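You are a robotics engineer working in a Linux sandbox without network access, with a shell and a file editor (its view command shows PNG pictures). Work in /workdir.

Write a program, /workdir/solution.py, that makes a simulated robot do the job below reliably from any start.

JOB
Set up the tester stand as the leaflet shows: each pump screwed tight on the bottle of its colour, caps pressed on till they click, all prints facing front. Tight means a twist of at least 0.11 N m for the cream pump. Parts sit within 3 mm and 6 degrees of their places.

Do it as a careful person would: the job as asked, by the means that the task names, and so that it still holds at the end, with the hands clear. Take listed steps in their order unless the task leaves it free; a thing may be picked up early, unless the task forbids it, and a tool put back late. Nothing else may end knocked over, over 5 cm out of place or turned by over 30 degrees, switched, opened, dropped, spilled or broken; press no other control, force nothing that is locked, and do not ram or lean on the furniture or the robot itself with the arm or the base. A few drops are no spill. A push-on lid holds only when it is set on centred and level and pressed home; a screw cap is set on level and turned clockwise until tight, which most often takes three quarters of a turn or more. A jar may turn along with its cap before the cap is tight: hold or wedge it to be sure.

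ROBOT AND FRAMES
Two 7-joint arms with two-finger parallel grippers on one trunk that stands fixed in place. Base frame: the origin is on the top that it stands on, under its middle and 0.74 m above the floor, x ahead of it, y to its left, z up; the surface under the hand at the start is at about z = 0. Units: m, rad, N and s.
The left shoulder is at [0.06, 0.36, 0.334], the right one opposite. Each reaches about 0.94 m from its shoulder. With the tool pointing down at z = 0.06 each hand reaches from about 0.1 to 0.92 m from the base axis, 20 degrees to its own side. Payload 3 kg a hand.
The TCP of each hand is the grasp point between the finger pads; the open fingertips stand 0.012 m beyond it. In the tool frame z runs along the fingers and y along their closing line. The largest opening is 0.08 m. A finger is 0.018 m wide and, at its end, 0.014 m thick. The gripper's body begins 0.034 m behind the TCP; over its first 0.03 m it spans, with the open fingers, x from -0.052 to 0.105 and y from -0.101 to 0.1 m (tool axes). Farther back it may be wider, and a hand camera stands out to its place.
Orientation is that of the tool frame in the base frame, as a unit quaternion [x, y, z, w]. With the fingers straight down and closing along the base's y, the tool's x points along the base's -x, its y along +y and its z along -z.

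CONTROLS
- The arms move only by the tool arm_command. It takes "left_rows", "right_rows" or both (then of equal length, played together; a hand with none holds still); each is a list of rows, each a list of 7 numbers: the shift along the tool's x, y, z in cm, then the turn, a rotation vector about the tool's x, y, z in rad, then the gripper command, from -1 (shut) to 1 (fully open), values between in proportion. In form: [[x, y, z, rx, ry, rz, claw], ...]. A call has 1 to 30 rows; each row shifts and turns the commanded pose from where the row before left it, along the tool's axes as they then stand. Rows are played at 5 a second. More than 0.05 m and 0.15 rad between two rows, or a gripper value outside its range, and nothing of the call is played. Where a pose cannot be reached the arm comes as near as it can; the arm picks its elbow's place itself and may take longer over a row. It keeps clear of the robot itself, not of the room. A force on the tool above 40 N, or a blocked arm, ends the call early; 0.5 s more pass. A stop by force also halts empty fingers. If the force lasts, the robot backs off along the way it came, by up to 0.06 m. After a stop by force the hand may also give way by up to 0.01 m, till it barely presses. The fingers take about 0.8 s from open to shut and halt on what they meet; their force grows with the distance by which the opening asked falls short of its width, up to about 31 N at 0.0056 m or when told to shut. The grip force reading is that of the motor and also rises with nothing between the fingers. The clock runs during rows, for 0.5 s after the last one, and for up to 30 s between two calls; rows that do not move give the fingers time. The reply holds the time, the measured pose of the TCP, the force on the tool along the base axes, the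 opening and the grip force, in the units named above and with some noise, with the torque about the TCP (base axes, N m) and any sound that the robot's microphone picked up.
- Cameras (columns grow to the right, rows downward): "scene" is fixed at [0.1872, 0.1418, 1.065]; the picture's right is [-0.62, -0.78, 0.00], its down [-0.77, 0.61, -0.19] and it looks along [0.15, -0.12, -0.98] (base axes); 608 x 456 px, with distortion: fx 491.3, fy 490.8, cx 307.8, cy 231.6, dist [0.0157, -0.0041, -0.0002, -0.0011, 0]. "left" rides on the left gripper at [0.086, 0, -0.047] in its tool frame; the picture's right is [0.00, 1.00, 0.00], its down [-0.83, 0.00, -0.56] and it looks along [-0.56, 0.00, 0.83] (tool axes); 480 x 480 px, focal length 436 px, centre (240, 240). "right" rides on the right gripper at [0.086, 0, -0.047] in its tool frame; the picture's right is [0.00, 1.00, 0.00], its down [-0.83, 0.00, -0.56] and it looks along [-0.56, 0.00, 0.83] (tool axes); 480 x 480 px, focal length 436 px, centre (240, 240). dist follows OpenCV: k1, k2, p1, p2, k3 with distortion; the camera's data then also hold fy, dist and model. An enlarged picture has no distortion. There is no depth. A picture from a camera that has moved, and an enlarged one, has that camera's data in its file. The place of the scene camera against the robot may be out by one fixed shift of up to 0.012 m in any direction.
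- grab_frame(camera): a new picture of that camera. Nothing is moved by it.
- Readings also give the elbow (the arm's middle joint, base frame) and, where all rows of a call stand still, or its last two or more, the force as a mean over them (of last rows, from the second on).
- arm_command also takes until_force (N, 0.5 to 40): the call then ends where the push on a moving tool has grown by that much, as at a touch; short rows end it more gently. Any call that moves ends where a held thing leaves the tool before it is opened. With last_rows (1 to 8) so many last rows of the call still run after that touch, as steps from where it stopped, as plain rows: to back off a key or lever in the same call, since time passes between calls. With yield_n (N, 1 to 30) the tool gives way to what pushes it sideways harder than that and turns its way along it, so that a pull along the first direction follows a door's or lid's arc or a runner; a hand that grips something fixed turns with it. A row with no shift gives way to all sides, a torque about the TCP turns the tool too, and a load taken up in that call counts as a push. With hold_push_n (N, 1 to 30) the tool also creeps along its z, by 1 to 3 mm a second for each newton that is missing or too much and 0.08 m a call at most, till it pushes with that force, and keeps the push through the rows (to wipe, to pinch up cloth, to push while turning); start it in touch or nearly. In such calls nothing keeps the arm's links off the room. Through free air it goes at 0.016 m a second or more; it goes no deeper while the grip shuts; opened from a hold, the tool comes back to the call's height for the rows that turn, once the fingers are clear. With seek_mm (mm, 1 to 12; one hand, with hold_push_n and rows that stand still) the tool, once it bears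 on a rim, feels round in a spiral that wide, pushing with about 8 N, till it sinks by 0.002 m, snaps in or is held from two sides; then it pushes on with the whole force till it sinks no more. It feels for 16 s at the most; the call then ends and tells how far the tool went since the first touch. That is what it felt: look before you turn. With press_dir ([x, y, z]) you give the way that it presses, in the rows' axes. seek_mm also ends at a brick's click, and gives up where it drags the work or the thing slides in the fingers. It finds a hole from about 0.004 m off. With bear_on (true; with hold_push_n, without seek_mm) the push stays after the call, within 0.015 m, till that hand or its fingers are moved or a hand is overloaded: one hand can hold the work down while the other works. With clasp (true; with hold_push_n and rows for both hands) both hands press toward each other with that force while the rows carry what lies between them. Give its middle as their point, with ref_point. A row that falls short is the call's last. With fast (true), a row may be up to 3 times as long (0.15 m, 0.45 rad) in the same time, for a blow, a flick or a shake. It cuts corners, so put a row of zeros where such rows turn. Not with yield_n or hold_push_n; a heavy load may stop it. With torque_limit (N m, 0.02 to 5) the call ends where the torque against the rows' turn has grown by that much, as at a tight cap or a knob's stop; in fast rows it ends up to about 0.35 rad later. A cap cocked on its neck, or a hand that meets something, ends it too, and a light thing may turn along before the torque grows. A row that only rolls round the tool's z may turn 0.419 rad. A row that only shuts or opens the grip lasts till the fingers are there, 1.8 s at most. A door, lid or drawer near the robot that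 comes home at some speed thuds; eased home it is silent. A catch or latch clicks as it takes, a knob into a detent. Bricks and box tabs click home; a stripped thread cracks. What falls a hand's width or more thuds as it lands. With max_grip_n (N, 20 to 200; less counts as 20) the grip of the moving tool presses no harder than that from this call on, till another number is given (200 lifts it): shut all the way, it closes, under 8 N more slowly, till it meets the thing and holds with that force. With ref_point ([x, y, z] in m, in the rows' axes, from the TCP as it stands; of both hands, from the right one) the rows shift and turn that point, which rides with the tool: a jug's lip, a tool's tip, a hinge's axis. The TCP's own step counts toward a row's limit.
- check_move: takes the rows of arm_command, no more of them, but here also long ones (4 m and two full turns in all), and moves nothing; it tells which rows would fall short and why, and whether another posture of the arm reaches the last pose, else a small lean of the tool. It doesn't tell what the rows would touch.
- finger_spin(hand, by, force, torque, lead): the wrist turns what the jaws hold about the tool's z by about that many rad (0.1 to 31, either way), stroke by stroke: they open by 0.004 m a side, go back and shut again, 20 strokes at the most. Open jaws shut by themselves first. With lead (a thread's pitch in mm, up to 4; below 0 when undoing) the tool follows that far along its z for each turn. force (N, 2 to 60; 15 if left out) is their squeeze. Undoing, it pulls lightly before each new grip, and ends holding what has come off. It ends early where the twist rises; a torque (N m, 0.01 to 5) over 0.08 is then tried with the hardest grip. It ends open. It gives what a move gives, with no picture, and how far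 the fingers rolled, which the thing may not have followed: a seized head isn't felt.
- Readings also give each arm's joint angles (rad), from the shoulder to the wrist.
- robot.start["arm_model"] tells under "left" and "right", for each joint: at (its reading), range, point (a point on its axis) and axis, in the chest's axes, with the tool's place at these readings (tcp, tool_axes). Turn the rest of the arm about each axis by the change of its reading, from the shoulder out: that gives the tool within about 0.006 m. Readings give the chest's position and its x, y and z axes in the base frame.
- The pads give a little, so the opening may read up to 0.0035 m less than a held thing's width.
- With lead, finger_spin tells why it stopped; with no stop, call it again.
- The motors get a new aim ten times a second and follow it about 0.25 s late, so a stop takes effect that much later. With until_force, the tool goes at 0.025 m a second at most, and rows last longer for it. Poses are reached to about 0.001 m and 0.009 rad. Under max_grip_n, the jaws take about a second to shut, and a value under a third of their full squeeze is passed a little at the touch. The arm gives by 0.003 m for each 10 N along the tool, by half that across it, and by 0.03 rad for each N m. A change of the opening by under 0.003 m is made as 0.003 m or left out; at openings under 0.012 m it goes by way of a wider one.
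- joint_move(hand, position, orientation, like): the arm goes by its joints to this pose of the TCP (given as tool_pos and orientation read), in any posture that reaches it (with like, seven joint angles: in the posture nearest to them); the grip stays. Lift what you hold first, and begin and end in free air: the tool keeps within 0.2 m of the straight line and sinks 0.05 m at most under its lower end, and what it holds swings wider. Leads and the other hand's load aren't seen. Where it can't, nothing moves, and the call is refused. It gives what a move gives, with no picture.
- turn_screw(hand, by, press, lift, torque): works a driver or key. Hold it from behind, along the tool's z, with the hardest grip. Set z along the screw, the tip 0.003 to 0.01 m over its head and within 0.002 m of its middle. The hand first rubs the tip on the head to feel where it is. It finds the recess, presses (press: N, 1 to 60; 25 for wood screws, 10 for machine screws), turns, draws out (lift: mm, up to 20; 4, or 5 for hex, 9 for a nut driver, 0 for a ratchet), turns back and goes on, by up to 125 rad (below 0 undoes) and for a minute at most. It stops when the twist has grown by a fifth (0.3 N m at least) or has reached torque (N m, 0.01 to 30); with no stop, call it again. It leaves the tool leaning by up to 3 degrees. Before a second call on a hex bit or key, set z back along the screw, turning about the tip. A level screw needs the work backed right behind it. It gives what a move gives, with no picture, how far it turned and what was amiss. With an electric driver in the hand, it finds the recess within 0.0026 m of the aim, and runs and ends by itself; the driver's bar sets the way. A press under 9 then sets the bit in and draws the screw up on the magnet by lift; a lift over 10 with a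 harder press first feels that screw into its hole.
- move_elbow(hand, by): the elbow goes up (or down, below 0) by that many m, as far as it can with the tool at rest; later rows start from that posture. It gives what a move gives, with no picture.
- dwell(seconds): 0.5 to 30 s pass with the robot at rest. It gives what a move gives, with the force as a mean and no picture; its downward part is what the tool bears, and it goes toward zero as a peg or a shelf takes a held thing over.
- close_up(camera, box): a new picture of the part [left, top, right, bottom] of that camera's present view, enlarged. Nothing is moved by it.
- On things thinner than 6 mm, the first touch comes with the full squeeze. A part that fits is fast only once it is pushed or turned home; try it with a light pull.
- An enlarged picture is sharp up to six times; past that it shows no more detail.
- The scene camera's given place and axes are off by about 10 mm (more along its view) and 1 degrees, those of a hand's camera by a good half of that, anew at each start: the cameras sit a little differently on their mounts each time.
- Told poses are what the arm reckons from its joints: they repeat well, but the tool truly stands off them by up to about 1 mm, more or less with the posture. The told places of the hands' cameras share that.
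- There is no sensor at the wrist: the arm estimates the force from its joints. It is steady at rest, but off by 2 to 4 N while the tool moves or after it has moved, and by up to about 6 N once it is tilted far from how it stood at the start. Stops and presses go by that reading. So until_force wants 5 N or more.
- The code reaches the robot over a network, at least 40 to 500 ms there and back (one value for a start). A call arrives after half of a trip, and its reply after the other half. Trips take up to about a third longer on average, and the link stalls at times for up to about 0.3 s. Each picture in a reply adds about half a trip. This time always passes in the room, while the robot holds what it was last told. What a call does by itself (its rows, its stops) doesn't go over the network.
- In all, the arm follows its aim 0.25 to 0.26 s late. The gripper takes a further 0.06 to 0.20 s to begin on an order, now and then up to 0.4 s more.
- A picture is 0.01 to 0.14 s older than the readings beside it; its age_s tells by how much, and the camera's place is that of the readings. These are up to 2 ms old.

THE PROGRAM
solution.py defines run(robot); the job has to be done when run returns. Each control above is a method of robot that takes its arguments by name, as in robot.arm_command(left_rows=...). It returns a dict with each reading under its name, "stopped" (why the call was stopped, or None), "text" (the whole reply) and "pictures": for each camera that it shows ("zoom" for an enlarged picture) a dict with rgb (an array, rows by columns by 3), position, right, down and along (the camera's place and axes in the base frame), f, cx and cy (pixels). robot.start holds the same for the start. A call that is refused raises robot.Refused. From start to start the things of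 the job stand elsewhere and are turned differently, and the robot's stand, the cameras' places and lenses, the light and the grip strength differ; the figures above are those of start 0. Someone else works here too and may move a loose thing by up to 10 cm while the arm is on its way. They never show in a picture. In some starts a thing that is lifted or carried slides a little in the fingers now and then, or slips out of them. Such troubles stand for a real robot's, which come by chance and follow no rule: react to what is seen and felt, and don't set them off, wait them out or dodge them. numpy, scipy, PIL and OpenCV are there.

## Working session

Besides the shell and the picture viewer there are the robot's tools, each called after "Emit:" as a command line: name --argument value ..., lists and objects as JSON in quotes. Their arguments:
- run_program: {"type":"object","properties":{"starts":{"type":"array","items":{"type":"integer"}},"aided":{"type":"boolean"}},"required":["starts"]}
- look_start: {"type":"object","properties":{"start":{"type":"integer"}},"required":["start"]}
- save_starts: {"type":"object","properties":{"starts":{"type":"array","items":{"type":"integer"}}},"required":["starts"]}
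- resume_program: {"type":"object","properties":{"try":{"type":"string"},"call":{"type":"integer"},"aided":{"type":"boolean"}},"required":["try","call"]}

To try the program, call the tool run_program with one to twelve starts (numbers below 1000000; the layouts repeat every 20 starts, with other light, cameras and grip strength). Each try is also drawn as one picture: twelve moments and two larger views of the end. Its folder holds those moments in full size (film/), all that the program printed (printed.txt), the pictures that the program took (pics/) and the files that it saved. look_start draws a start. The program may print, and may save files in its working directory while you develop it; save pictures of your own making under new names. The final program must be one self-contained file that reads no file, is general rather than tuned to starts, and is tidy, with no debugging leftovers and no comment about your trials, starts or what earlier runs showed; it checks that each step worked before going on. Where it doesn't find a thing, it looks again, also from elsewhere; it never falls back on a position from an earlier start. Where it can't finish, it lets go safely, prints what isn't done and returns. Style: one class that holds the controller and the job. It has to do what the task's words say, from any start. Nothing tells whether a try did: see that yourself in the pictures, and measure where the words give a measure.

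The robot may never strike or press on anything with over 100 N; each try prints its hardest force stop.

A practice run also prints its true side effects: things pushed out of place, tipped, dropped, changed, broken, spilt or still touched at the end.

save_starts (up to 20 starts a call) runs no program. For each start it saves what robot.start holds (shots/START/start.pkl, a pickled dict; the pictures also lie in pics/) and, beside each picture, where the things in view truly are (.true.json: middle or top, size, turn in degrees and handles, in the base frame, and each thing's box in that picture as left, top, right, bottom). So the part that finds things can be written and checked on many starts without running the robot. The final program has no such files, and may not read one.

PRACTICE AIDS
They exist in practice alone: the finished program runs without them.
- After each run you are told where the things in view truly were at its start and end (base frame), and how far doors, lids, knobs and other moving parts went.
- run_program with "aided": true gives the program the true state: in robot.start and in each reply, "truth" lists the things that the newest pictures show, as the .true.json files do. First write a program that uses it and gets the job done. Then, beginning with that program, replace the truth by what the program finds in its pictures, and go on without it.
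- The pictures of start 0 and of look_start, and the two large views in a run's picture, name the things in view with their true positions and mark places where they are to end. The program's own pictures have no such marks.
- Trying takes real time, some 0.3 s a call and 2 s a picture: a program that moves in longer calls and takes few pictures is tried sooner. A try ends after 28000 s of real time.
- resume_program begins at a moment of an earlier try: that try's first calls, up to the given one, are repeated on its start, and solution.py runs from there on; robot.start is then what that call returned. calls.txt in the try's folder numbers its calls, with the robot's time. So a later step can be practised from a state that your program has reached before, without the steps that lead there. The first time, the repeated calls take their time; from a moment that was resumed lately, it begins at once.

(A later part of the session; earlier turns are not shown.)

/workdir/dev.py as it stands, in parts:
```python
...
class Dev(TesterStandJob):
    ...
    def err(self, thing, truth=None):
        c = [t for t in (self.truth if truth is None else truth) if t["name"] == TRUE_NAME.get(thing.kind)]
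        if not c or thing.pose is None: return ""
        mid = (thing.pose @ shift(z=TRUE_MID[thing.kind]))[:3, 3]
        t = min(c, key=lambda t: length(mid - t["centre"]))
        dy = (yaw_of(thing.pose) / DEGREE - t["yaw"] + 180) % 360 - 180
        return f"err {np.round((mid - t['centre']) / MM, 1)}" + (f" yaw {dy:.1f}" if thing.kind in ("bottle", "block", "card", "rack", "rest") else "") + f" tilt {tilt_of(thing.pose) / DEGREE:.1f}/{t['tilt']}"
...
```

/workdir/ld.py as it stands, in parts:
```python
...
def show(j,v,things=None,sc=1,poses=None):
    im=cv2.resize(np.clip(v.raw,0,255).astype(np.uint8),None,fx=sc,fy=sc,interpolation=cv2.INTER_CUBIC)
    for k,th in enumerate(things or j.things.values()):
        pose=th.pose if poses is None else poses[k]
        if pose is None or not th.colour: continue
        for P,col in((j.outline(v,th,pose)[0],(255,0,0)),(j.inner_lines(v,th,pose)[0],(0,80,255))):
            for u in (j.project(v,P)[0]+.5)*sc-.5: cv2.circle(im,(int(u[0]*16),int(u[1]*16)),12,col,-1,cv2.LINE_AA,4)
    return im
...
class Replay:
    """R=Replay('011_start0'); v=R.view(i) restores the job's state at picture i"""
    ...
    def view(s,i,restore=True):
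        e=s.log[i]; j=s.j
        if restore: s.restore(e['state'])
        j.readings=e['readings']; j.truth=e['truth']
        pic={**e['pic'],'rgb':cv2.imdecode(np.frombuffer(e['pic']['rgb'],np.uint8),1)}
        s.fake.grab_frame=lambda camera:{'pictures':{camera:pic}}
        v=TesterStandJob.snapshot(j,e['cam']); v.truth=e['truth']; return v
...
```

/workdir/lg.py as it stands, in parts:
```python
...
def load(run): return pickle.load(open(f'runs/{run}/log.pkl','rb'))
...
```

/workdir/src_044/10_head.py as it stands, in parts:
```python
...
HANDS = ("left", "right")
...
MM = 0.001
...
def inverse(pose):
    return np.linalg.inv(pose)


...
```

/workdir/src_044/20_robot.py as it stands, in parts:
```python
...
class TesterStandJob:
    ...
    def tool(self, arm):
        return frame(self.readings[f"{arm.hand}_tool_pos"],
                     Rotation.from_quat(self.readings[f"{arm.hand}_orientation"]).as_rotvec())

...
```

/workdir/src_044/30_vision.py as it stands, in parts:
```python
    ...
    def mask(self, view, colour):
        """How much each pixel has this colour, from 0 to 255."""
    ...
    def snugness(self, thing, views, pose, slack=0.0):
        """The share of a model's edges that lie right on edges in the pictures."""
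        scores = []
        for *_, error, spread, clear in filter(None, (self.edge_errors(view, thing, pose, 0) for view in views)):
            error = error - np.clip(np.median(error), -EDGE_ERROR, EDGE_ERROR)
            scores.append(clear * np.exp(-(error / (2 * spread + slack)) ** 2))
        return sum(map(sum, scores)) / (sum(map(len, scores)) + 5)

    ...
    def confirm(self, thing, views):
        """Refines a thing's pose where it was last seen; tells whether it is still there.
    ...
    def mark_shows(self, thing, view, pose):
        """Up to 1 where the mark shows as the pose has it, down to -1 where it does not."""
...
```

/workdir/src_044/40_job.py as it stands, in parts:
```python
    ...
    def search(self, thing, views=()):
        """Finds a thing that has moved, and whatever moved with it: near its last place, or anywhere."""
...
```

View /workdir/pics/a.png

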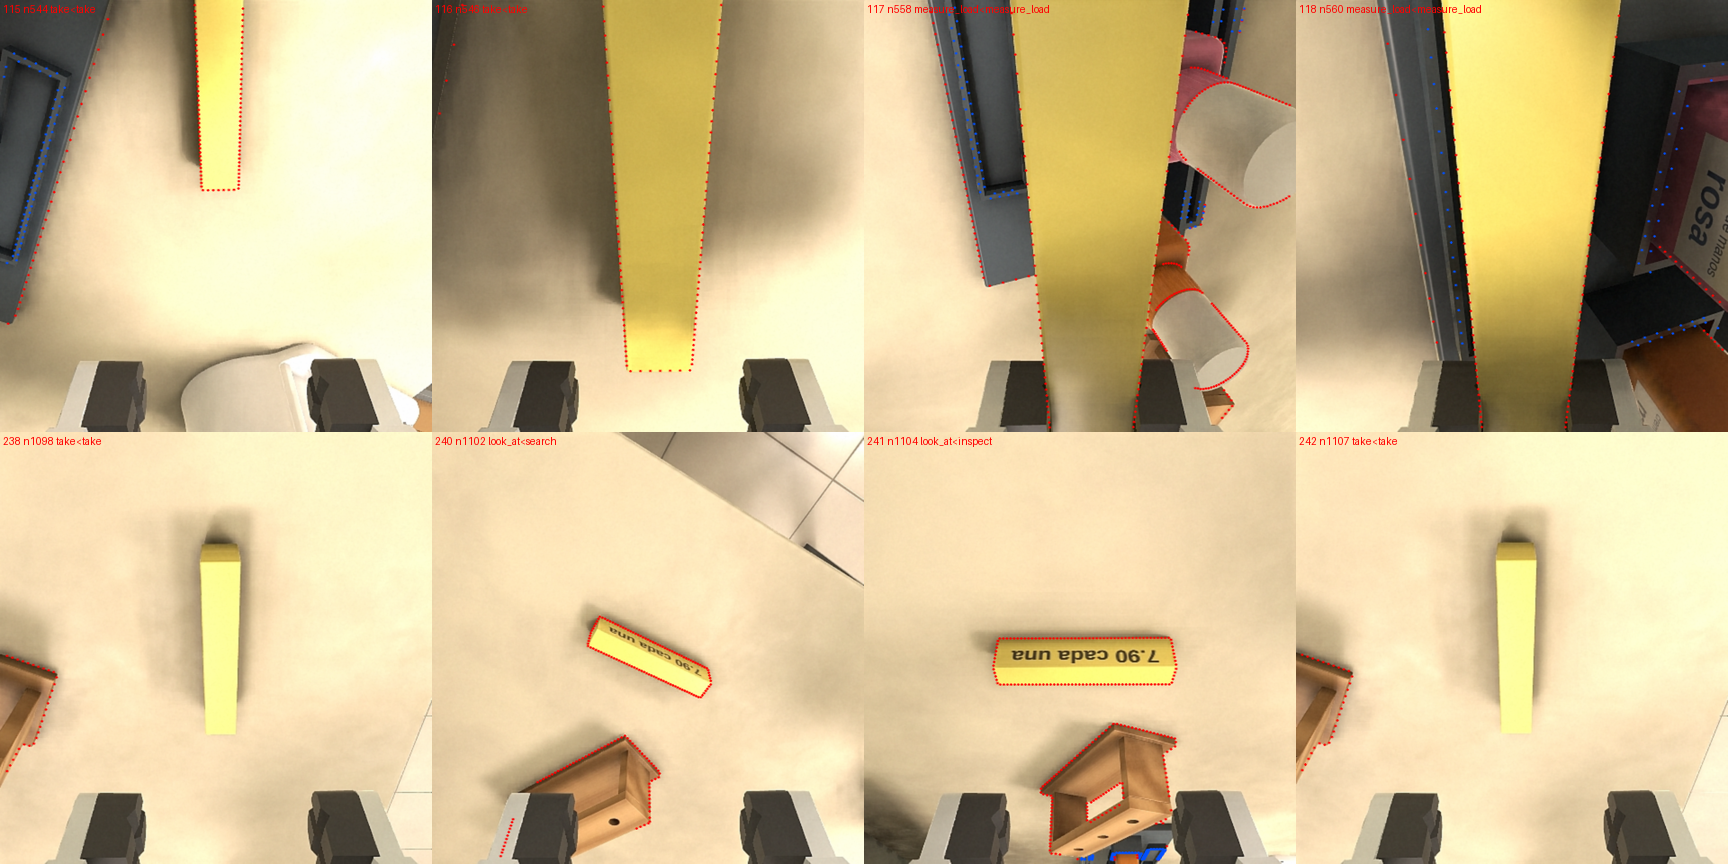

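```bash
cd /workdir && cat > t105.py <<'E'
from ld import *
R=Replay('044_start2162'); j=R.j; ims=[]
print(R.log[116]['state']['table'])
for i in (115,116,238,240):
    v=R.view(i); m=j.mask(v,'yellow'); ims.append(np.vstack([np.clip(v.raw,0,255).astype(np.uint8),np.dstack([m]*3)]))
v=R.view(116); print([(r,v.raw[r,252].round()) for r in (100,300,350,380,400,408,420,440)])
v=R.view(238); print([(r,v.raw[r,245].round()) for r in (50,130,200,300,330,345,400)], v.raw[250,330].round(), v.raw[250,150].round())
cv2.imwrite('pics/a.png',np.hstack(ims)[...,::-1])
E
OMP_NUM_THREADS=1 python t105.py
```

```text
{'scene': array([186.4196, 170.0872, 136.6721], dtype=float32), 'right': array([200.3711, 177.9362, 138.4916], dtype=float32), 'left': array([175.5963, 149.5775, 114.1107], dtype=float32)}
[(100, array([207., 180.,  82.], dtype=float32)), (300, array([208., 180.,  82.], dtype=float32)), (350, array([223., 195.,  92.], dtype=float32)), (380, array([254., 238., 116.], dtype=float32)), (400, array([255., 248., 121.], dtype=float32)), (408, array([255., 250., 123.], dtype=float32)), (420, array([252., 225., 183.], dtype=float32)), (440, array([255., 240., 194.], dtype=float32))]
[(50, array([254., 244., 196.], dtype=float32)), (130, array([174., 145.,  67.], dtype=float32)), (200, array([254., 254., 153.], dtype=float32)), (300, array([254., 254., 153.], dtype=float32)), (330, array([255., 255., 151.], dtype=float32)), (345, array([255., 231., 188.], dtype=float32)), (400, array([245., 219., 180.], dtype=float32))] [254. 238. 194.] [255. 236. 194.]
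```

View /workdir/pics/a.png

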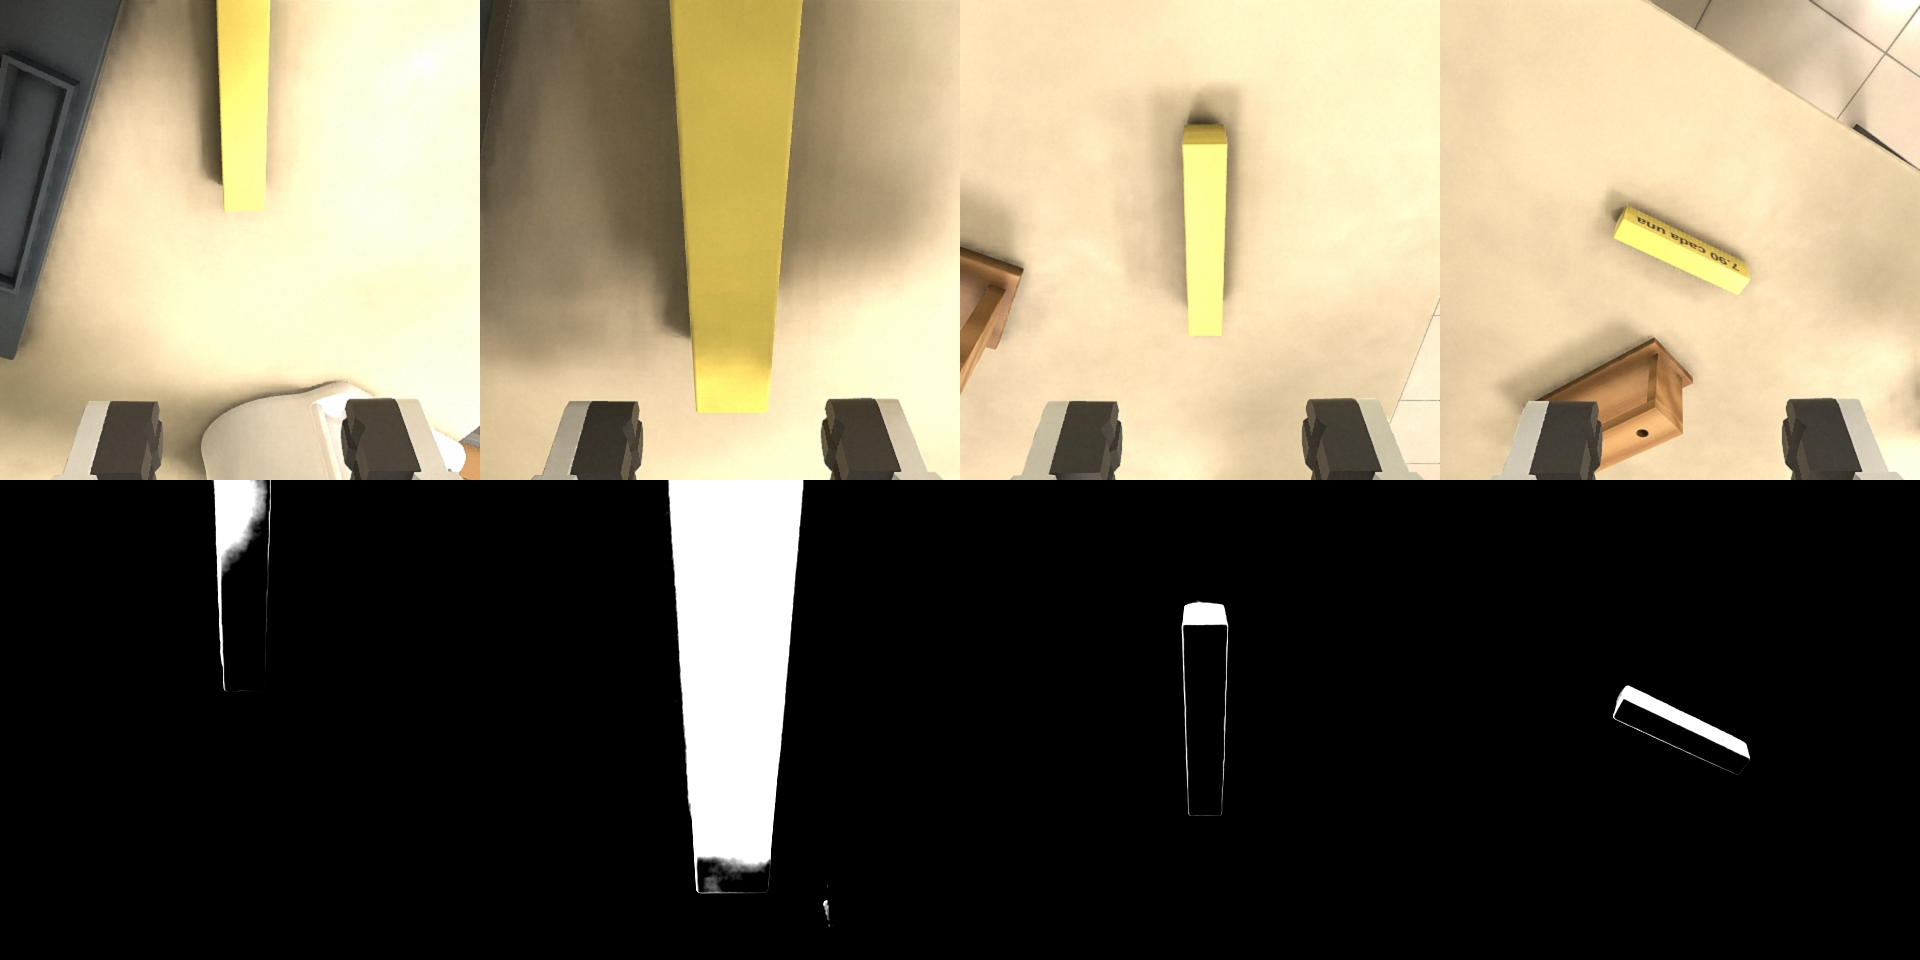

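```bash
cd /workdir && ls runs/*/log.pkl | wc -l; du -sh runs; cat > t106.py <<'E'
from ld import *
out=[]
for f in sorted(glob.glob('runs/0[34]*/log.pkl')):
    try: d=pickle.load(open(f,'rb'))
    except Exception: continue
    if len(d['log'])<40: continue
    t=d['end']['table']
    for cam in HANDS:
        es=[e for e in d['log'] if e['cam']==cam][:30:3]
        if not es or cam not in t: continue
        c=np.mean([(cv2.imdecode(np.frombuffer(e['pic']['rgb'],np.uint8),1)[::4,::4]>250).mean((0,1)) for e in es],0)
        out.append((c.max(),f.split('/')[1],cam,t[cam].round(),c.round(2)))
out.sort(key=lambda o:-o[0])
print(len(out))
for o in out[:16]: print(o[1:])
print(sorted([(o[3].mean().round(),o[1],o[2]) for o in out])[:5])
E
OMP_NUM_THREADS=1 timeout 560 python t106.py
```

```text
156
7.7G	runs
144
('044_start2162', 'right', array([200., 178., 138.], dtype=float32), array([0.19, 0.03, 0.  ]))
('033_start2095', 'left', array([188., 170., 139.], dtype=float32), array([0.15, 0.05, 0.01]))
('044_start2167', 'right', array([183., 185., 158.], dtype=float32), array([0.07, 0.08, 0.01]))
('034_start2118', 'right', array([190., 169., 130.], dtype=float32), array([0.04, 0.  , 0.  ]))
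('043_start2147', 'right', array([212., 186., 147.], dtype=float32), array([0.02, 0.  , 0.  ]))
('044_start2162', 'left', array([176., 150., 114.], dtype=float32), array([0.01, 0.  , 0.  ]))
('043_start2144', 'right', array([178., 164., 134.], dtype=float32), array([0.01, 0.  , 0.  ]))
('044_start2158', 'right', array([174., 153., 115.], dtype=float32), array([0.01, 0.  , 0.  ]))
('032_start2069', 'left', array([169., 155., 118.], dtype=float32), array([0.01, 0.  , 0.  ]))
('044_start2167', 'left', array([198., 184., 151.], dtype=float32), array([0.01, 0.  , 0.  ]))
('044_start2164', 'right', array([172., 162., 134.], dtype=float32), array([0.01, 0.  , 0.  ]))
('043_start2153', 'left', array([173., 162., 134.], dtype=float32), array([0.01, 0.  , 0.  ]))
('042_start2134', 'right', array([178., 159., 123.], dtype=float32), array([0.01, 0.  , 0.  ]))
('034_start2101', 'right', array([180., 168., 135.], dtype=float32), array([0.01, 0.  , 0.  ]))
('033_start2089', 'right', array([157., 146., 115.], dtype=float32), array([0.01, 0.  , 0.  ]))
('042_start2137', 'left', array([190., 183., 156.], dtype=float32), array([0., 0., 0.]))
[(np.float32(94.0), '034_start2113', 'left'), (np.float32(94.0), '043_start2155', 'left'), (np.float32(106.0), '034_start2111', 'right'), (np.float32(111.0), '033_start2082', 'right'), (np.float32(114.0), '034_start2113', 'right')]
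```

```bash
cd /workdir && cat > t107.py <<'E'
from ld import *
R=Replay('044_start2165'); j=R.j; v=R.view(len(R.log)-1); b=j.things['block']
print(j.snugness(b,[v],b.seat,MM), j.mark_shows(b,v,b.seat), j.err(b))
a=show(j,v,sc=2)
R=Replay('044_start2161'); j=R.j
ims=[show(j,R.view(i)) for i in (77,78,79,80)]
cv2.imwrite('pics/a.png',np.hstack([a,np.vstack([np.hstack(ims[:2]),np.hstack(ims[2:])])])[...,::-1])
E
OMP_NUM_THREADS=1 python t107.py; awk '$1>=430 && $1<=436' runs/044_start2161/moves.txt | cut -c1-200
```

```text
0.42549438652208954 -0.5165347015666698 err [1.4 1.7 0. ] yaw 0.0 tilt 0.0/0
430 979s p78 r arm_c glide<blocked<approach<hover<set_in<install<a [0.3605, -0.1994, 0.1609] F [-0.5, 1.1, 1.3] w 0.0264  
432 981s p79 r arm_c glide<blocked<approach<set_in<install<attempt [0.3605, -0.1986, 0.1417] F [-0.4, 1.5, 0.7] w 0.0264  
433 982s p79 r arm_c glide<set_in<install<attempt<attempt<work<run [0.3611, -0.1984, 0.1402] F [0.6, 1.8, 0.4] w 0.0264 stopped in row 4 (right hand): the force on the tool changed by as much as was a
434 983s p79 r arm_c glide<settle<set_in<install<attempt<attempt<w [0.3602, -0.1993, 0.1416] F [-1.2, 1.4, -0.9] w 0.0264  
435 985s p79 r arm_c glide<set_in<install<attempt<attempt<work<run [0.3604, -0.1992, 0.1401] F [0.4, -0.1, 0.1] w 0.0264 stopped in row 3 (right hand): the force on the tool changed by as much as was 
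436 986s p79 r arm_c glide<settle<set_in<install<attempt<attempt<w [0.3613, -0.1984, 0.1417] F [-0.8, 0.8, -0.1] w 0.0264  
```

View /workdir/pics/a.png

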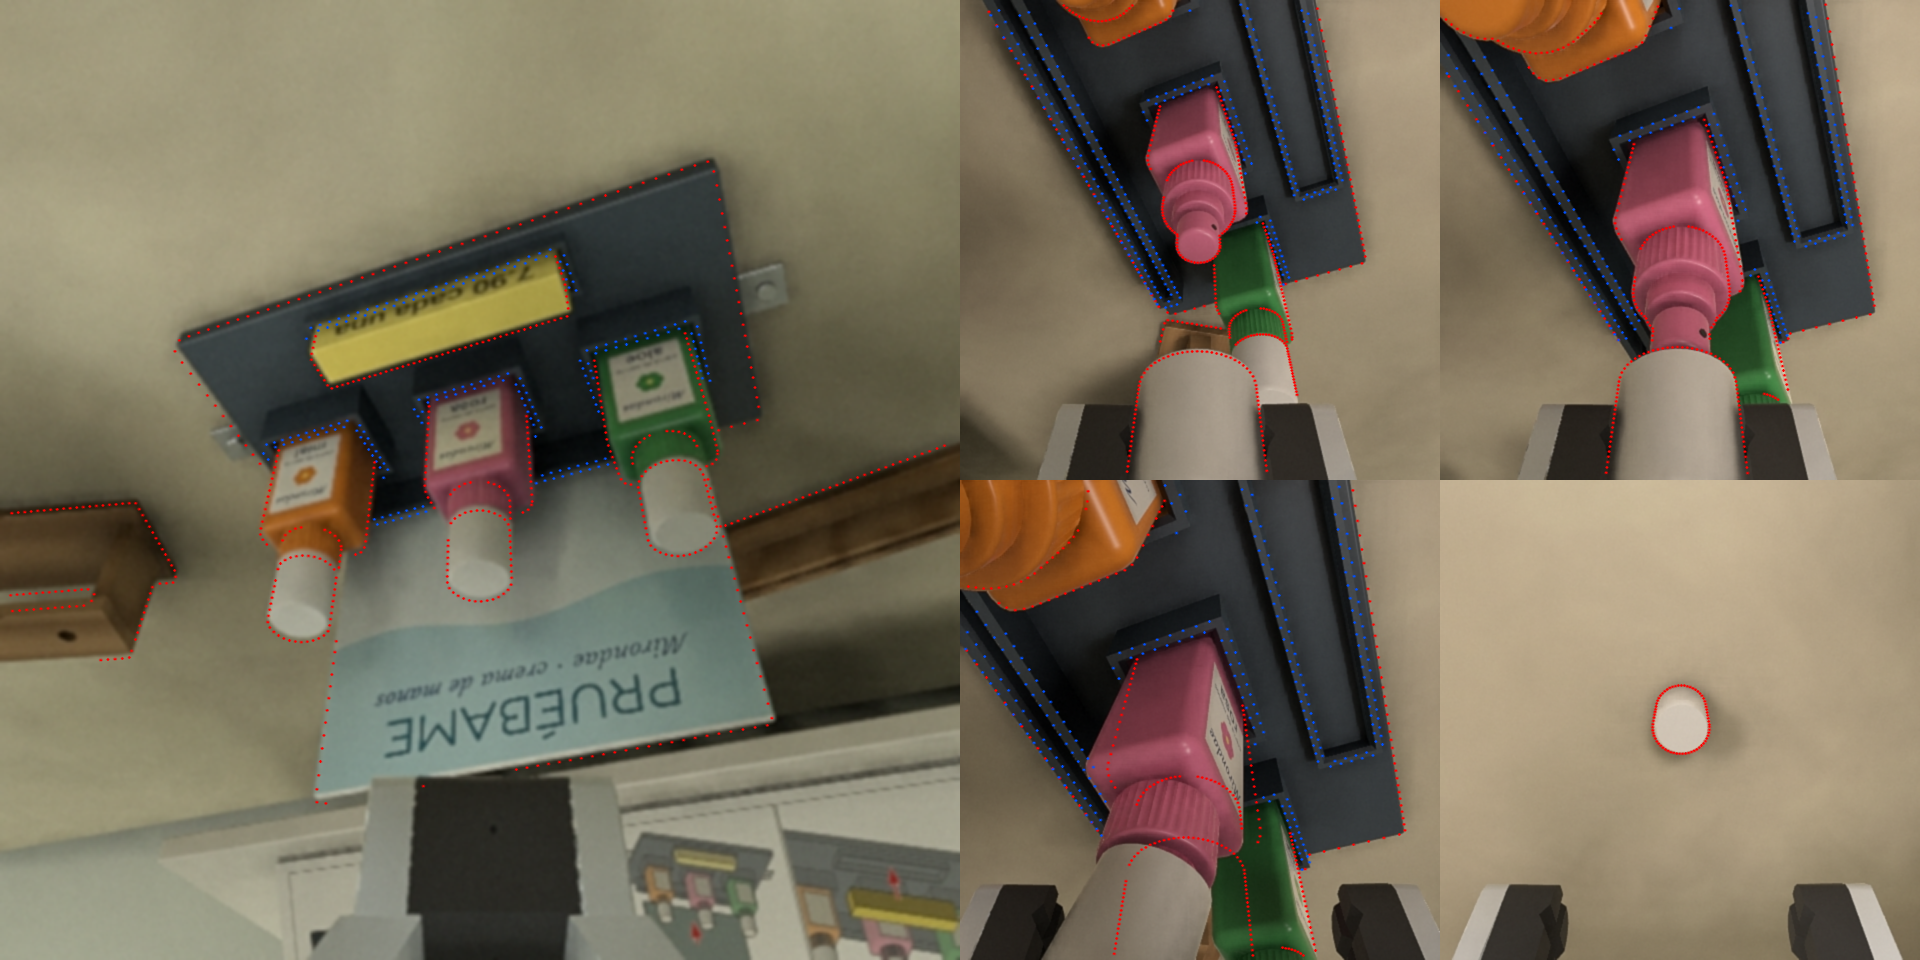

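```bash
cd /workdir; cat r_cling.py; grep -H "CLING" runs/*/notes.txt | cut -c1-160
```

```text
def run(robot):
    j = revive(robot); arm = j.arms["left"]; rng = np.random.default_rng(1)
    home = j.tool(arm); spot = np.array([0.28, -0.25]); Z = np.zeros(6)
    def cap():
        j.snapshot("left"); j.log.clear(); j.calls.clear()
        t = min((t for t in j.truth if t["name"] == "dust cap"), key=lambda t: length(np.array(t["centre"]) - j.tool(arm)[:3, 3]), default=None)
        return t and (np.array(t["centre"]), t["tilt"], t["yaw"])
    def dz(v, n): return [np.array([0, 0, v, 0, 0, 0])] * n
    stats = {}
    try:
        j.set_fingers(arm, 0.0); j.rise(arm, 0.04); home[:2, 3] = spot; j.glide(arm, shift(z=0.04) @ home); j.glide(arm, home, 0.005)
        j.set_fingers(arm, 0.061); c = cap(); print(c)
        for k in range(240):
            mode = ("full", "high", "deep")[k % 3]
            want = 255 + rng.choice((-1, 1)) * rng.uniform(2, 7)
            turn = ((c[2] - want - yaw_of(home) / DEGREE + 15) % 30 - 15) * DEGREE
            pose = spin(z=turn) @ home; pose[:2, 3] = c[0][:2]
            pose[2, 3] = {"high": 0.026, "deep": 0.0145}.get(mode, 0.02)
            pose = pose @ shift(*rng.normal(0, 0.0007, 2))
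            j.glide(arm, pose); j.set_fingers(arm, 0.0); w0 = j.width(arm)
            back = np.append(np.append(spot - c[0][:2], 0) @ pose[:3, :3], [0, 0, 0]) / 4
            j.play(arm, dz(-0.01, 1) + [back] * 4 + [Z] * 2 + dz(0.005, 2) + [Z])
            w, at = j.width(arm), j.tool(arm); marks = ""
            for again in range(6):
                j.set_fingers(arm, 0.045)
                c = cap(); d = (c[0] - at[:3, 3]) @ at[:3, :3]
                rel = (c[2] - yaw_of(at) / DEGREE) % 30
                print(k, again, mode, f"want {want:.0f} w {w0 / MM:.1f} {w / MM:.1f} d {(d / MM).round(1)} tilt {c[1]} rel {rel:.0f}", file=open("trials.txt", "a"))
                if abs(d[1]) < 0.004: break
                j.set_fingers(arm, 0.0)
            stats.setdefault(mode, []).append(str(again))
            if c[1] > 20 or length(d[:2]) > 0.03: break
    except Exception:
        traceback.print_exc(file=sys.stdout)
    for m, s in stats.items(): print(m, "".join(s))
runs/039_start2125/notes.txt:[385 889s p76]    CLINGS cap 1 err [0.7 0.1 0.2] tilt 0.1/0
runs/039_start2125/notes.txt:[389 894s p77]    CLINGS cap 1 err [0.7 0.1 0.2] tilt 0.1/0
runs/039_start2125/notes.txt:[393 898s p78]    CLINGS cap 1 err [0.7 0.1 0.2] tilt 0.1/0
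runs/039_start2125/notes.txt:[397 902s p79]    CLINGS cap 1 err [0.7 0.1 0.2] tilt 0.1/0
runs/042_start2140/notes.txt:[367 729s p72]    CLINGS cap 1 err [ 7.8  9.1 -3.4] tilt 0.4/16
runs/042_start2140/notes.txt:[371 733s p73]    CLINGS cap 1 err [ 7.8 10.1 -7.4] tilt 0.4/20
runs/042_start2140/notes.txt:[375 736s p74]    CLINGS cap 1 err [-0.2 -0.9  0.6] tilt 0.4/0
runs/044_start2161/notes.txt:[450 1002s p80]    CLINGS cap 2 err [-10.8   3.5  -2. ] tilt 0.3/16
```

```bash
cd /workdir && cat > t108.py <<'E'
import re,glob,numpy as np
# side force on opening the fingers from a cap, and number of touches before
rows=[]
for f in sorted(glob.glob('runs/0[2-4]*/moves.txt')):
    L=open(f).read().splitlines(); 
    for i,l in enumerate(L):
        if 'set_fingers<let_go<install' in l and 'set_in' in L[i-1]:
            w=float(re.search(r' w ([\d.]+)',L[i-1]).group(1)); z=eval(re.search(r'(\[.*?\]) F',L[i-1]).group(1))[2]
            if not(0.025<w<0.0272 and z>0.128): continue
            F=np.array(eval(re.search(r'F (\[.*?\])',l).group(1))); k=i-1; n=0
            while 'hover' not in L[k]: n+='glide<set_in' in L[k]; k-=1
            rows.append((f.split('/')[1],l.split()[0],n,round(float(np.hypot(*F[:2])),1),w,'snap' in L[i-1]))
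print(len(rows)); import collections; print(collections.Counter(r[2] for r in rows), sum(r[5] for r in rows))
for r in rows:
    if r[3]>4 or r[2]>2: print(r)
E
python t108.py
```

```text
241
Counter({1: 233, 2: 3, 3: 2, 4: 1, 5: 1, 7: 1}) 4
('027_start2022', '379', 1, 7.1, 0.0267, False)
('034_start2110', '457', 1, 6.6, 0.0266, False)
('039_start2124', '478', 1, 4.8, 0.0266, False)
('042_start2132', '460', 3, 0.7, 0.0269, False)
('042_start2136', '432', 4, 0.9, 0.0267, False)
('042_start2139', '533', 5, 3.6, 0.0269, False)
('042_start2140', '365', 1, 8.6, 0.0267, False)
('044_start2161', '448', 7, 11.4, 0.0264, False)
('044_start2165', '443', 3, 0.5, 0.0269, False)
```

```bash
cd /workdir && ls runs | grep -E "^03[5-8]"; for d in runs/03[5-8]*; do echo == $d; tail -8 $d/printed.txt | cut -c1-260; done; f=$(ls runs/03[5-8]*/trials.txt | tail -1); awk '$2>0' $f | head -30; grep -B1 -E "^[0-9]+ 1 " $f | head -60
```

```text
035_start2114
036_start2114
037_start2114
038_start2107
== runs/035_start2114
  File "solution.py", line 526, in play
    reply = self.call("arm_command", **{f"{arm.hand}_rows": rows[first:first + 30]}, **options)
  File "solution.py", line 2111, in call
    return super().call(control, **k)
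           ~~~~~~~~~~~~^^^^^^^^^^^^^^
  File "solution.py", line 502, in call
    raise Setback("a hand met something hard")
<run_path>.Setback: a hand met something hard
== runs/036_start2114
(array([ 0.278, -0.249,  0.015]), 0, -79.0)
full 0 0 1 0 0 0 1 0 0 1 0 0 0 0 0 0 0 17 0 1 0 0 0 0 0 0 0 0 0 0
pos 0 0 0 0 0 0 0 0 0 1 0 0 0 0 0 0 0 0 0 1 0 1 0 0 0 0 0 0 0 0
high 0 0 0 0 0 1 0 0 0 0 0 0 0 0 0 1 0 0 0 0 0 0 0 0 0 1 0 0 0 0
deep 0 1 0 0 0 0 0 0 0 0 0 0 0 0 0 0 0 0 0 0 1 0 0 0 1 0 0 0 1 0
aside 1 0 0 0 0 0 0 1 0 0 0 0 0 0 1 0 17 1 0 0 0 0 0 0 0 0 0 0 0 0
== runs/037_start2114
    return super().call(control, **k)
           ~~~~~~~~~~~~^^^^^^^^^^^^^^
  File "solution.py", line 502, in call
    raise Setback("a hand met something hard")
<run_path>.Setback: a hand met something hard
full 00000000000000000000000000000000
high 00000000000000000000010000000000
deep 00000000000000000000000000000000
== runs/038_start2107
[54 243s p19]    locate block ('up [ 0.  1. -0.] merit 0.81', 'err [ 0.3  0.5 -0. ] yaw -179.5 tilt 90.0/90')
[64 252s p24]    drag block right [-0.107  0.163  0.033] [-0.073  0.143  0.033] lean 16
[76 287s p26]    locate block ('up [0. 1. 0.] merit 0.85', 'err [ 0.1 -0.2 -0. ] yaw 0.3 tilt 90.0/90')
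[86 296s p31]    take block right up [ 0.  1. -0.] grasp [-3. 13. 13.] [ 0.26 -0.97 -0.  ] cost 6.4 top 0.141 votes [ 0. -7.  0. -7.]
[99 330s p33]    set_down block [ 0.4727 -0.6594  0.01  ] [-0.  1. -0.]
[112 352s p35] done a clear way to the price block right  ['block']
[112 352s p35] real 232s cpu 57s pictures 35

64 1 high want 261 w 25.8 25.8 d [-0.7 -0.3 11.7] tilt 0 rel 18
64 0 high want 261 w 25.8 25.8 d [ 0.1 -8.5 11.7] tilt 0 rel 20
64 1 high want 261 w 25.8 25.8 d [-0.7 -0.3 11.7] tilt 0 rel 18
```

```bash
cd /workdir && for r in 027_start2022:379 034_start2110:457 039_start2124:478 042_start2140:365; do d=${r%:*}; n=${r#*:}; echo == $d; awk -v n=$n '$1>=n-1 && $1<=n+(n==365?14:4)' runs/$d/moves.txt | sed 's/<attempt[^ ]*//' | cut -c1-130; done; for r in 042_start2132:460 042_start2136:432 042_start2139:533 044_start2165:443; do d=${r%:*}; n=${r#*:}; echo == $d; awk -v n=$n '$1>=n-11 && $1<n' runs/$d/moves.txt | grep "glide<set_in" | sed 's/<attempt[^ ]*//' | cut -c1-110; grep "load.*cap" runs/$d/notes.txt | awk -v n=$n '{k=substr($1,2)+0} k>n-25 && k<n' | tail -1; done
```

```text
== 027_start2022
378 724s p77 r arm_c glide<set_in<install [0.3602, 0.2, 0.1334] F [-0.7, 0.5, 2.5] w 0.0267  
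379 725s p77 r arm_c set_fingers<let_go<install [0.3564, 0.2009, 0.1322] F [-6.7, 2.2, 2.0] w 0.0594  
380 726s p77 r arm_c let_go<install [0.3568, 0.2009, 0.1326] F [-0.5, 1.1, 0.8] w 0.06  
381 728s p77 r arm_c glide<let_go<install [0.3599, 0.1995, 0.173] F [0.3, 0.2, 0.5] w 0.0606  
383 729s p78 r arm_c glide<let_go<install [0.3603, 0.1991, 0.2123] F [-1.4, 3.3, -0.4] w 0.0606  
== 034_start2110
456 1125s p93 l arm_c glide<set_in<install [0.3579, 0.1856, 0.1333] F [0.3, 1.9, 0.7] w 0.0266  
457 1126s p93 l arm_c set_fingers<let_go<install [0.3584, 0.1873, 0.133] F [3.7, 5.5, -0.1] w 0.0599  
458 1127s p93 l arm_c let_go<install [0.3584, 0.1873, 0.133] F [3.6, 5.5, -0.2] w 0.0599  
459 1129s p93 l arm_c glide<let_go<install [0.357, 0.1841, 0.1736] F [1.4, 2.8, -2.1] w 0.0607  
461 1130s p94 l arm_c glide<let_go<install [0.3574, 0.1855, 0.2129] F [1.6, 0.5, -1.4] w 0.0607  
== 039_start2124
477 1056s p90 r arm_c glide<set_in<install [0.4565, -0.2291, 0.1333] F [-0.2, -0.7, 0.7] w 0.0266 stopped in row 6 (right hand): t
478 1058s p90 r arm_c set_fingers<let_go<install [0.4578, -0.23, 0.1335] F [3.7, -3.1, -0.5] w 0.0598  
479 1059s p90 r arm_c let_go<install [0.4577, -0.2301, 0.1335] F [3.5, -3.1, -0.5] w 0.0598  
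481 1061s p91 r arm_c glide<let_go<install [0.4553, -0.2283, 0.1733] F [-0.9, 0.0, -2.5] w 0.0604  
== 042_start2140
364 727s p71 l arm_c glide<set_in<install [0.3597, 0.1844, 0.1335] F [-0.7, 1.0, 0.1] w 0.0267 stopped in row 6 (left hand): the f
365 728s p71 l arm_c set_fingers<let_go<install [0.3601, 0.1865, 0.1329] F [2.3, 8.3, -0.3] w 0.0594  
366 729s p71 l arm_c let_go<install [0.3598, 0.1865, 0.1328] F [1.3, 8.1, -0.2] w 0.0595  
368 731s p72 l arm_c set_fingers<let_go<install [0.3599, 0.1845, 0.1334] F [-0.1, 0.9, 0.1] w 0.0268  
369 732s p72 l arm_c set_fingers<let_go<install [0.3605, 0.1849, 0.1348] F [-0.3, 2.5, 3.7] w 0.0606  
370 733s p72 l arm_c let_go<install [0.3605, 0.1849, 0.1347] F [-0.5, 2.3, 3.7] w 0.0606  
372 734s p73 l arm_c set_fingers<let_go<install [0.36, 0.1842, 0.1329] F [-0.4, 0.3, 0.1] w 0.0267  
373 736s p73 l arm_c set_fingers<let_go<install [0.36, 0.1842, 0.1329] F [-0.4, 0.2, 0.1] w 0.0607  
374 736s p73 l arm_c let_go<install [0.36, 0.1842, 0.1329] F [-0.3, 0.2, 0.1] w 0.0607  
376 738s p74 l arm_c set_fingers<let_go<install [0.36, 0.1842, 0.1328] F [-0.4, 0.1, 0.1] w 0.0267  
377 739s p74 l arm_c set_fingers<let_go<install [0.36, 0.1842, 0.1328] F [-0.3, 0.2, 0.1] w 0.0607  
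378 740s p74 l arm_c let_go<install [0.36, 0.1842, 0.1328] F [-0.3, 0.2, 0.1] w 0.0607  
== 042_start2132
452 980s p86 r arm_c glide<set_in<install [0.3602, -0.1852, 0.1421] F [0.1, -1.0, -1.3] w 0.0269 stopped in ro
456 985s p86 r arm_c glide<set_in<install [0.36, -0.1849, 0.1423] F [-1.7, 0.2, -1.4] w 0.0269 stopped in row 
459 989s p86 r arm_c glide<set_in<install [0.3612, -0.1852, 0.1393] F [-0.3, 0.6, 1.1] w 0.0269  
[449 974s p86]    load 85 cap 3  [-0.   0.1 -0. ] [-0. -0. -0.] err [ 0.9  0.5 -4.2] tilt 0.1/4 base [ 0.3 -0.2]
== 042_start2136
421 863s p81 r arm_c glide<set_in<install [0.3601, -0.0175, 0.1411] F [0.0, -1.1, 2.4] w 0.0267 stopped in row
423 866s p81 r arm_c glide<set_in<install [0.3594, -0.0182, 0.1411] F [-1.0, -1.3, 3.1] w 0.0267 stopped in ro
427 870s p81 r arm_c glide<set_in<install [0.3612, -0.0182, 0.1411] F [0.5, -1.1, 2.1] w 0.0267 stopped in row
431 875s p81 r arm_c glide<set_in<install [0.3601, -0.0165, 0.1378] F [-1.7, 0.4, 1.6] w 0.0267  
[417 857s p81]    load 80 cap 1  [0.6 0.4 0.1] [-0.  0.  0.] err [ 0.8  2.7 -3.7] tilt 0.4/1 base [-0.2 -0.2]
== 042_start2139
523 1274s p91 l arm_c glide<set_in<install [0.3607, -0.0859, 0.141] F [0.0, 2.7, 0.9] w 0.0269 stopped in row 
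526 1279s p91 l arm_c glide<set_in<install [0.3606, -0.0862, 0.1411] F [0.5, 1.4, 0.6] w 0.0269 stopped in row
528 1283s p91 l arm_c glide<set_in<install [0.3619, -0.0857, 0.1411] F [-0.8, 1.8, 1.8] w 0.0269 stopped in ro
530 1286s p91 l arm_c glide<set_in<install [0.3615, -0.0847, 0.1409] F [0.5, 1.9, 0.3] w 0.0269 stopped in row
532 1290s p91 l arm_c glide<set_in<install [0.3591, -0.0834, 0.1348] F [-1.2, 3.2, 1.4] w 0.0269  
[520 1268s p91]    load 90 cap 3  [-1.2 -0.3  0.3] [ 0.  0. -0.] err [-1.2  2.5  0.6] tilt 0.2/0 base [-0.  -0.2]
== 044_start2165
438 965s p78 l arm_c glide<set_in<install [0.361, -0.0995, 0.1409] F [0.1, 0.5, 1.2] w 0.0269 stopped in row 4
440 967s p78 l arm_c glide<set_in<install [0.3611, -0.0989, 0.1408] F [-0.2, 0.8, 1.6] w 0.0269 stopped in row
442 970s p78 l arm_c glide<set_in<install [0.3629, -0.0993, 0.1342] F [0.3, 0.4, 0.9] w 0.0269  
[433 958s p78]    load 77 cap 2  [-1.2 -1.   0.3] [ 0.  0. -0.] err [ 4.6 -0.5  0.5] tilt 0.3/0 base [ 0.6 -1.1]
```

```bash
cd /workdir && grep -H "passed its limit" runs/*/printed.txt | cut -c1-190; for d in runs/035_start2114 runs/037_start2114; do tail -4 $d/moves.txt | cut -c1-200; tail -2 $d/trials.txt; done
```

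```text
runs/006_start0/printed.txt:STOP stopped in row 4 (right hand): the force on the tool passed its limit at 40 N (the readings are from after the stop); the commanded pose is now the measured 
runs/019_start29/printed.txt:[647 1258s] STOP joint_move stopped (left hand): the force on the tool passed its limit at 191 N (the readings are from after the stop); the commanded pose is
runs/019_start29/printed.txt:Setback: the left arm was stopped on its way: stopped (left hand): the force on the tool passed its limit at 191 N (the readings are from after the stop); the co
runs/027_start2039/printed.txt:[574 1126s] STOP arm_command stopped in row 4 (left hand): the force on the tool passed its limit at 53 N (the readings are from after the stop); the commanded
runs/027_start2039/printed.txt:[575 1127s] STOP arm_command stopped in row 2 (left hand): the force on the tool passed its limit at 49 N (the readings are from after the stop); the commanded
runs/030_start2044/printed.txt:[67 144s] STOP arm_command stopped in row 6 (right hand): the force on the tool passed its limit at 40 N (the readings are from after the stop); the commande
runs/030_start2044/printed.txt:[74 161s] STOP arm_command stopped in row 7 (right hand): the force on the tool passed its limit at 52 N (the readings are from after the stop); the commande
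runs/030_start2044/printed.txt:[75 163s] STOP arm_command stopped in row 1 (right hand): the force on the tool passed its limit at 40 N (the readings are from after the stop); the commande
runs/030_start2044/printed.txt:[81 178s] STOP arm_command stopped in row 6 (right hand): the force on the tool passed its limit at 40 N (the readings are from after the stop); the commande
runs/030_start2046/printed.txt:[191 384s] STOP arm_command stopped in row 6 (left hand): the force on the tool passed its limit at 50 N (the readings are from after the stop); the commanded
runs/030_start2052/printed.txt:[125 281s] STOP arm_command stopped in row 7 (right hand): the force on the tool passed its limit at 40 N (the readings are from after the stop); the commande
runs/030_start2052/printed.txt:[144 326s] STOP arm_command stopped in row 30 (right hand): the force on the tool passed its limit at 40 N (the readings are from after the stop); the command
runs/030_start2052/printed.txt:[207 510s] STOP arm_command stopped in row 1 (left hand): the force on the tool passed its limit at 40 N (the readings are from after the stop); the commanded
runs/030_start2055/printed.txt:[500 1057s] STOP joint_move stopped (left hand): the force on the tool passed its limit at 54 N (the readings are from after the stop); the commanded pose is 
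runs/034_start2101/printed.txt:[224 453s] STOP arm_command stopped in row 5 (right hand): the force on the tool passed its limit at 54 N (the readings are from after the stop); the commande
runs/034_start2101/printed.txt:[230 464s] STOP arm_command stopped in row 5 (right hand): the force on the tool passed its limit at 75 N (the readings are from after the stop); the commande
runs/035_start2114/printed.txt:[49 1159s] STOP arm_command stopped in row 2 (left hand): the force on the tool passed its limit at 43 N (the readings are from after the stop); the commanded
runs/037_start2114/printed.txt:[492 1819s] STOP arm_command stopped in row 1 (left hand): the force on the tool passed its limit at 40 N (the readings are from after the stop); the commanded
runs/039_start2121/printed.txt:[464 1089s] STOP joint_move stopped (right hand): the force on the tool passed its limit at 80 N (the readings are from after the stop); the commanded pose is
runs/044_start2161/printed.txt:[452 1004s] STOP arm_command stopped in row 1 (right hand): the force on the tool passed its limit at 52 N (the readings are from after the stop); the commande
46 1157s p0 l arm_c glide<run<<module><_run_code<_run_module_as_m [0.3267, -0.1788, 0.021] F [-9.3, -10.7, -3.2] w 0.0604  
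47 1158s p0 l arm_c glide<settle<run<<module><_run_code<_run_modu [0.3269, -0.1786, 0.0213] F [-18.9, -17.1, -3.8] w 0.06  
48 1159s p0 l arm_c glide<settle<run<<module><_run_code<_run_modu [0.3289, -0.1783, 0.0214] F [-25.6, -24.0, -3.3] w 0.0597  
49 1160s p0 l arm_c glide<settle<run<<module><_run_code<_run_modu [0.3274, -0.179, 0.0211] F [-2.2, 0.1, -1.2] w 0.0612 stopped in row 2 (left hand): the force on the tool passed its limit at 43 N (th
488 1816s p0 l arm_c run<<module><_run_code<_run_module_as_main [0.2812, -0.2506, 0.014] F [-0.7, 1.9, 1.5] w 0.0262  
489 1818s p0 l arm_c set_fingers<run<<module><_run_code<_run_modul [0.2812, -0.2505, 0.0139] F [-0.8, 2.0, 0.8] w 0.0452  
491 1819s p0 l arm_c glide<run<<module><_run_code<_run_module_as_m [0.2792, -0.2516, 0.0204] F [-0.9, 1.6, -0.8] w 0.0452  
492 1821s p0 l arm_c set_fingers<run<<module><_run_code<_run_modul [0.2787, -0.2518, 0.0203] F [-0.2, 1.6, -0.5] w 0.0262 stopped in row 1 (left hand): the force on the tool passed its limit at 40 N (
94 0 high want 250 w 25.8 25.8 d [ 0.3 -0.3 11.4] tilt 0 rel 10
95 0 deep want 252 w 26.2 26.2 d [-1.3 -0.2 -1. ] tilt 0 rel 12tail: cannot open 'runs/035_start2114/trials.txt' for reading: No such file or directory
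```

```bash
cd /workdir && cat > t109.py <<'E'
from ld import *
ims=[]
for run,i in (('042_start2132',85),('042_start2136',80),('042_start2139',90),('044_start2165',77),('044_start2161',78)):
    R=Replay(run); j=R.j; col=[]
    for k in (i-2,i):
        v=R.view(k); arm=j.arms[R.log[k]['cam']]
        if k==i-2:
            name=R.log[i]['state']['arms'][arm.hand][0]; th=j.things[name]; print(run,name,'before',j.err(th),j.confirm(th,[R.view(k-1,False),R.view(k,False)]),j.err(th))
        else:
            th=arm.load; th.pose=j.tool(arm)@inverse(R.log[i-1]['state']['arms'][arm.hand][1]); print('   firm',j.err(th),j.snugness(th,[v],th.pose,0.0005), 'tool x',j.tool(arm)[:3,0])
        col.append(show(j,v,[th],sc=2)[440:,290:670])
    ims.append(np.vstack(col))
cv2.imwrite('pics/a.png',np.hstack(ims)[...,::-1])
E
OMP_NUM_THREADS=1 python t109.py
```

```text
042_start2132 cap 3 before err [-0.7 -0.4 -0.3] tilt 0.1/0 True err [-6.4 -3.1 -0.3] tilt 0.1/0
   firm err [ 0.9  0.6 -4.2] tilt 0.1/4 0.838883137292626 tool x [-0.8187 -0.477   0.3196]
042_start2136 cap 1 before err [ 0.   0.1 -0.2] tilt 0.1/0 True err [-3.6 -4.4 -0.2] tilt 0.1/0
   firm err [ 0.3  2.3 -3.7] tilt 0.4/1 0.841357943081829 tool x [-0.3288 -0.9128  0.2422]
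042_start2139 cap 3 before err [-0.1  1.4 -0.5] tilt 0.0/0 True err [-0.   1.5 -0.5] tilt 0.0/0
   firm err [-0.9  1.3  0.6] tilt 0.2/0 0.8046883795088474 tool x [-0.4876  0.8326 -0.2628]
044_start2165 cap 2 before err [ 3.7  1.3 -0.5] tilt 0.0/0 True err [ 3.8  1.3 -0.5] tilt 0.0/0
   firm err [3.3 0.5 0.5] tilt 0.3/0 0.6616740661904178 tool x [ 0.9662 -0.0025 -0.2577]
044_start2161 cap 2 before err [-0.8 -0.9 -0.5] tilt 0.0/0 True err [-0.8 -0.8 -0.5] tilt 0.0/0
   firm err [-0.5 -0.5  0.5] tilt 0.4/1 0.8168324148671633 tool x [-0.3412 -0.94    0.0002]
```

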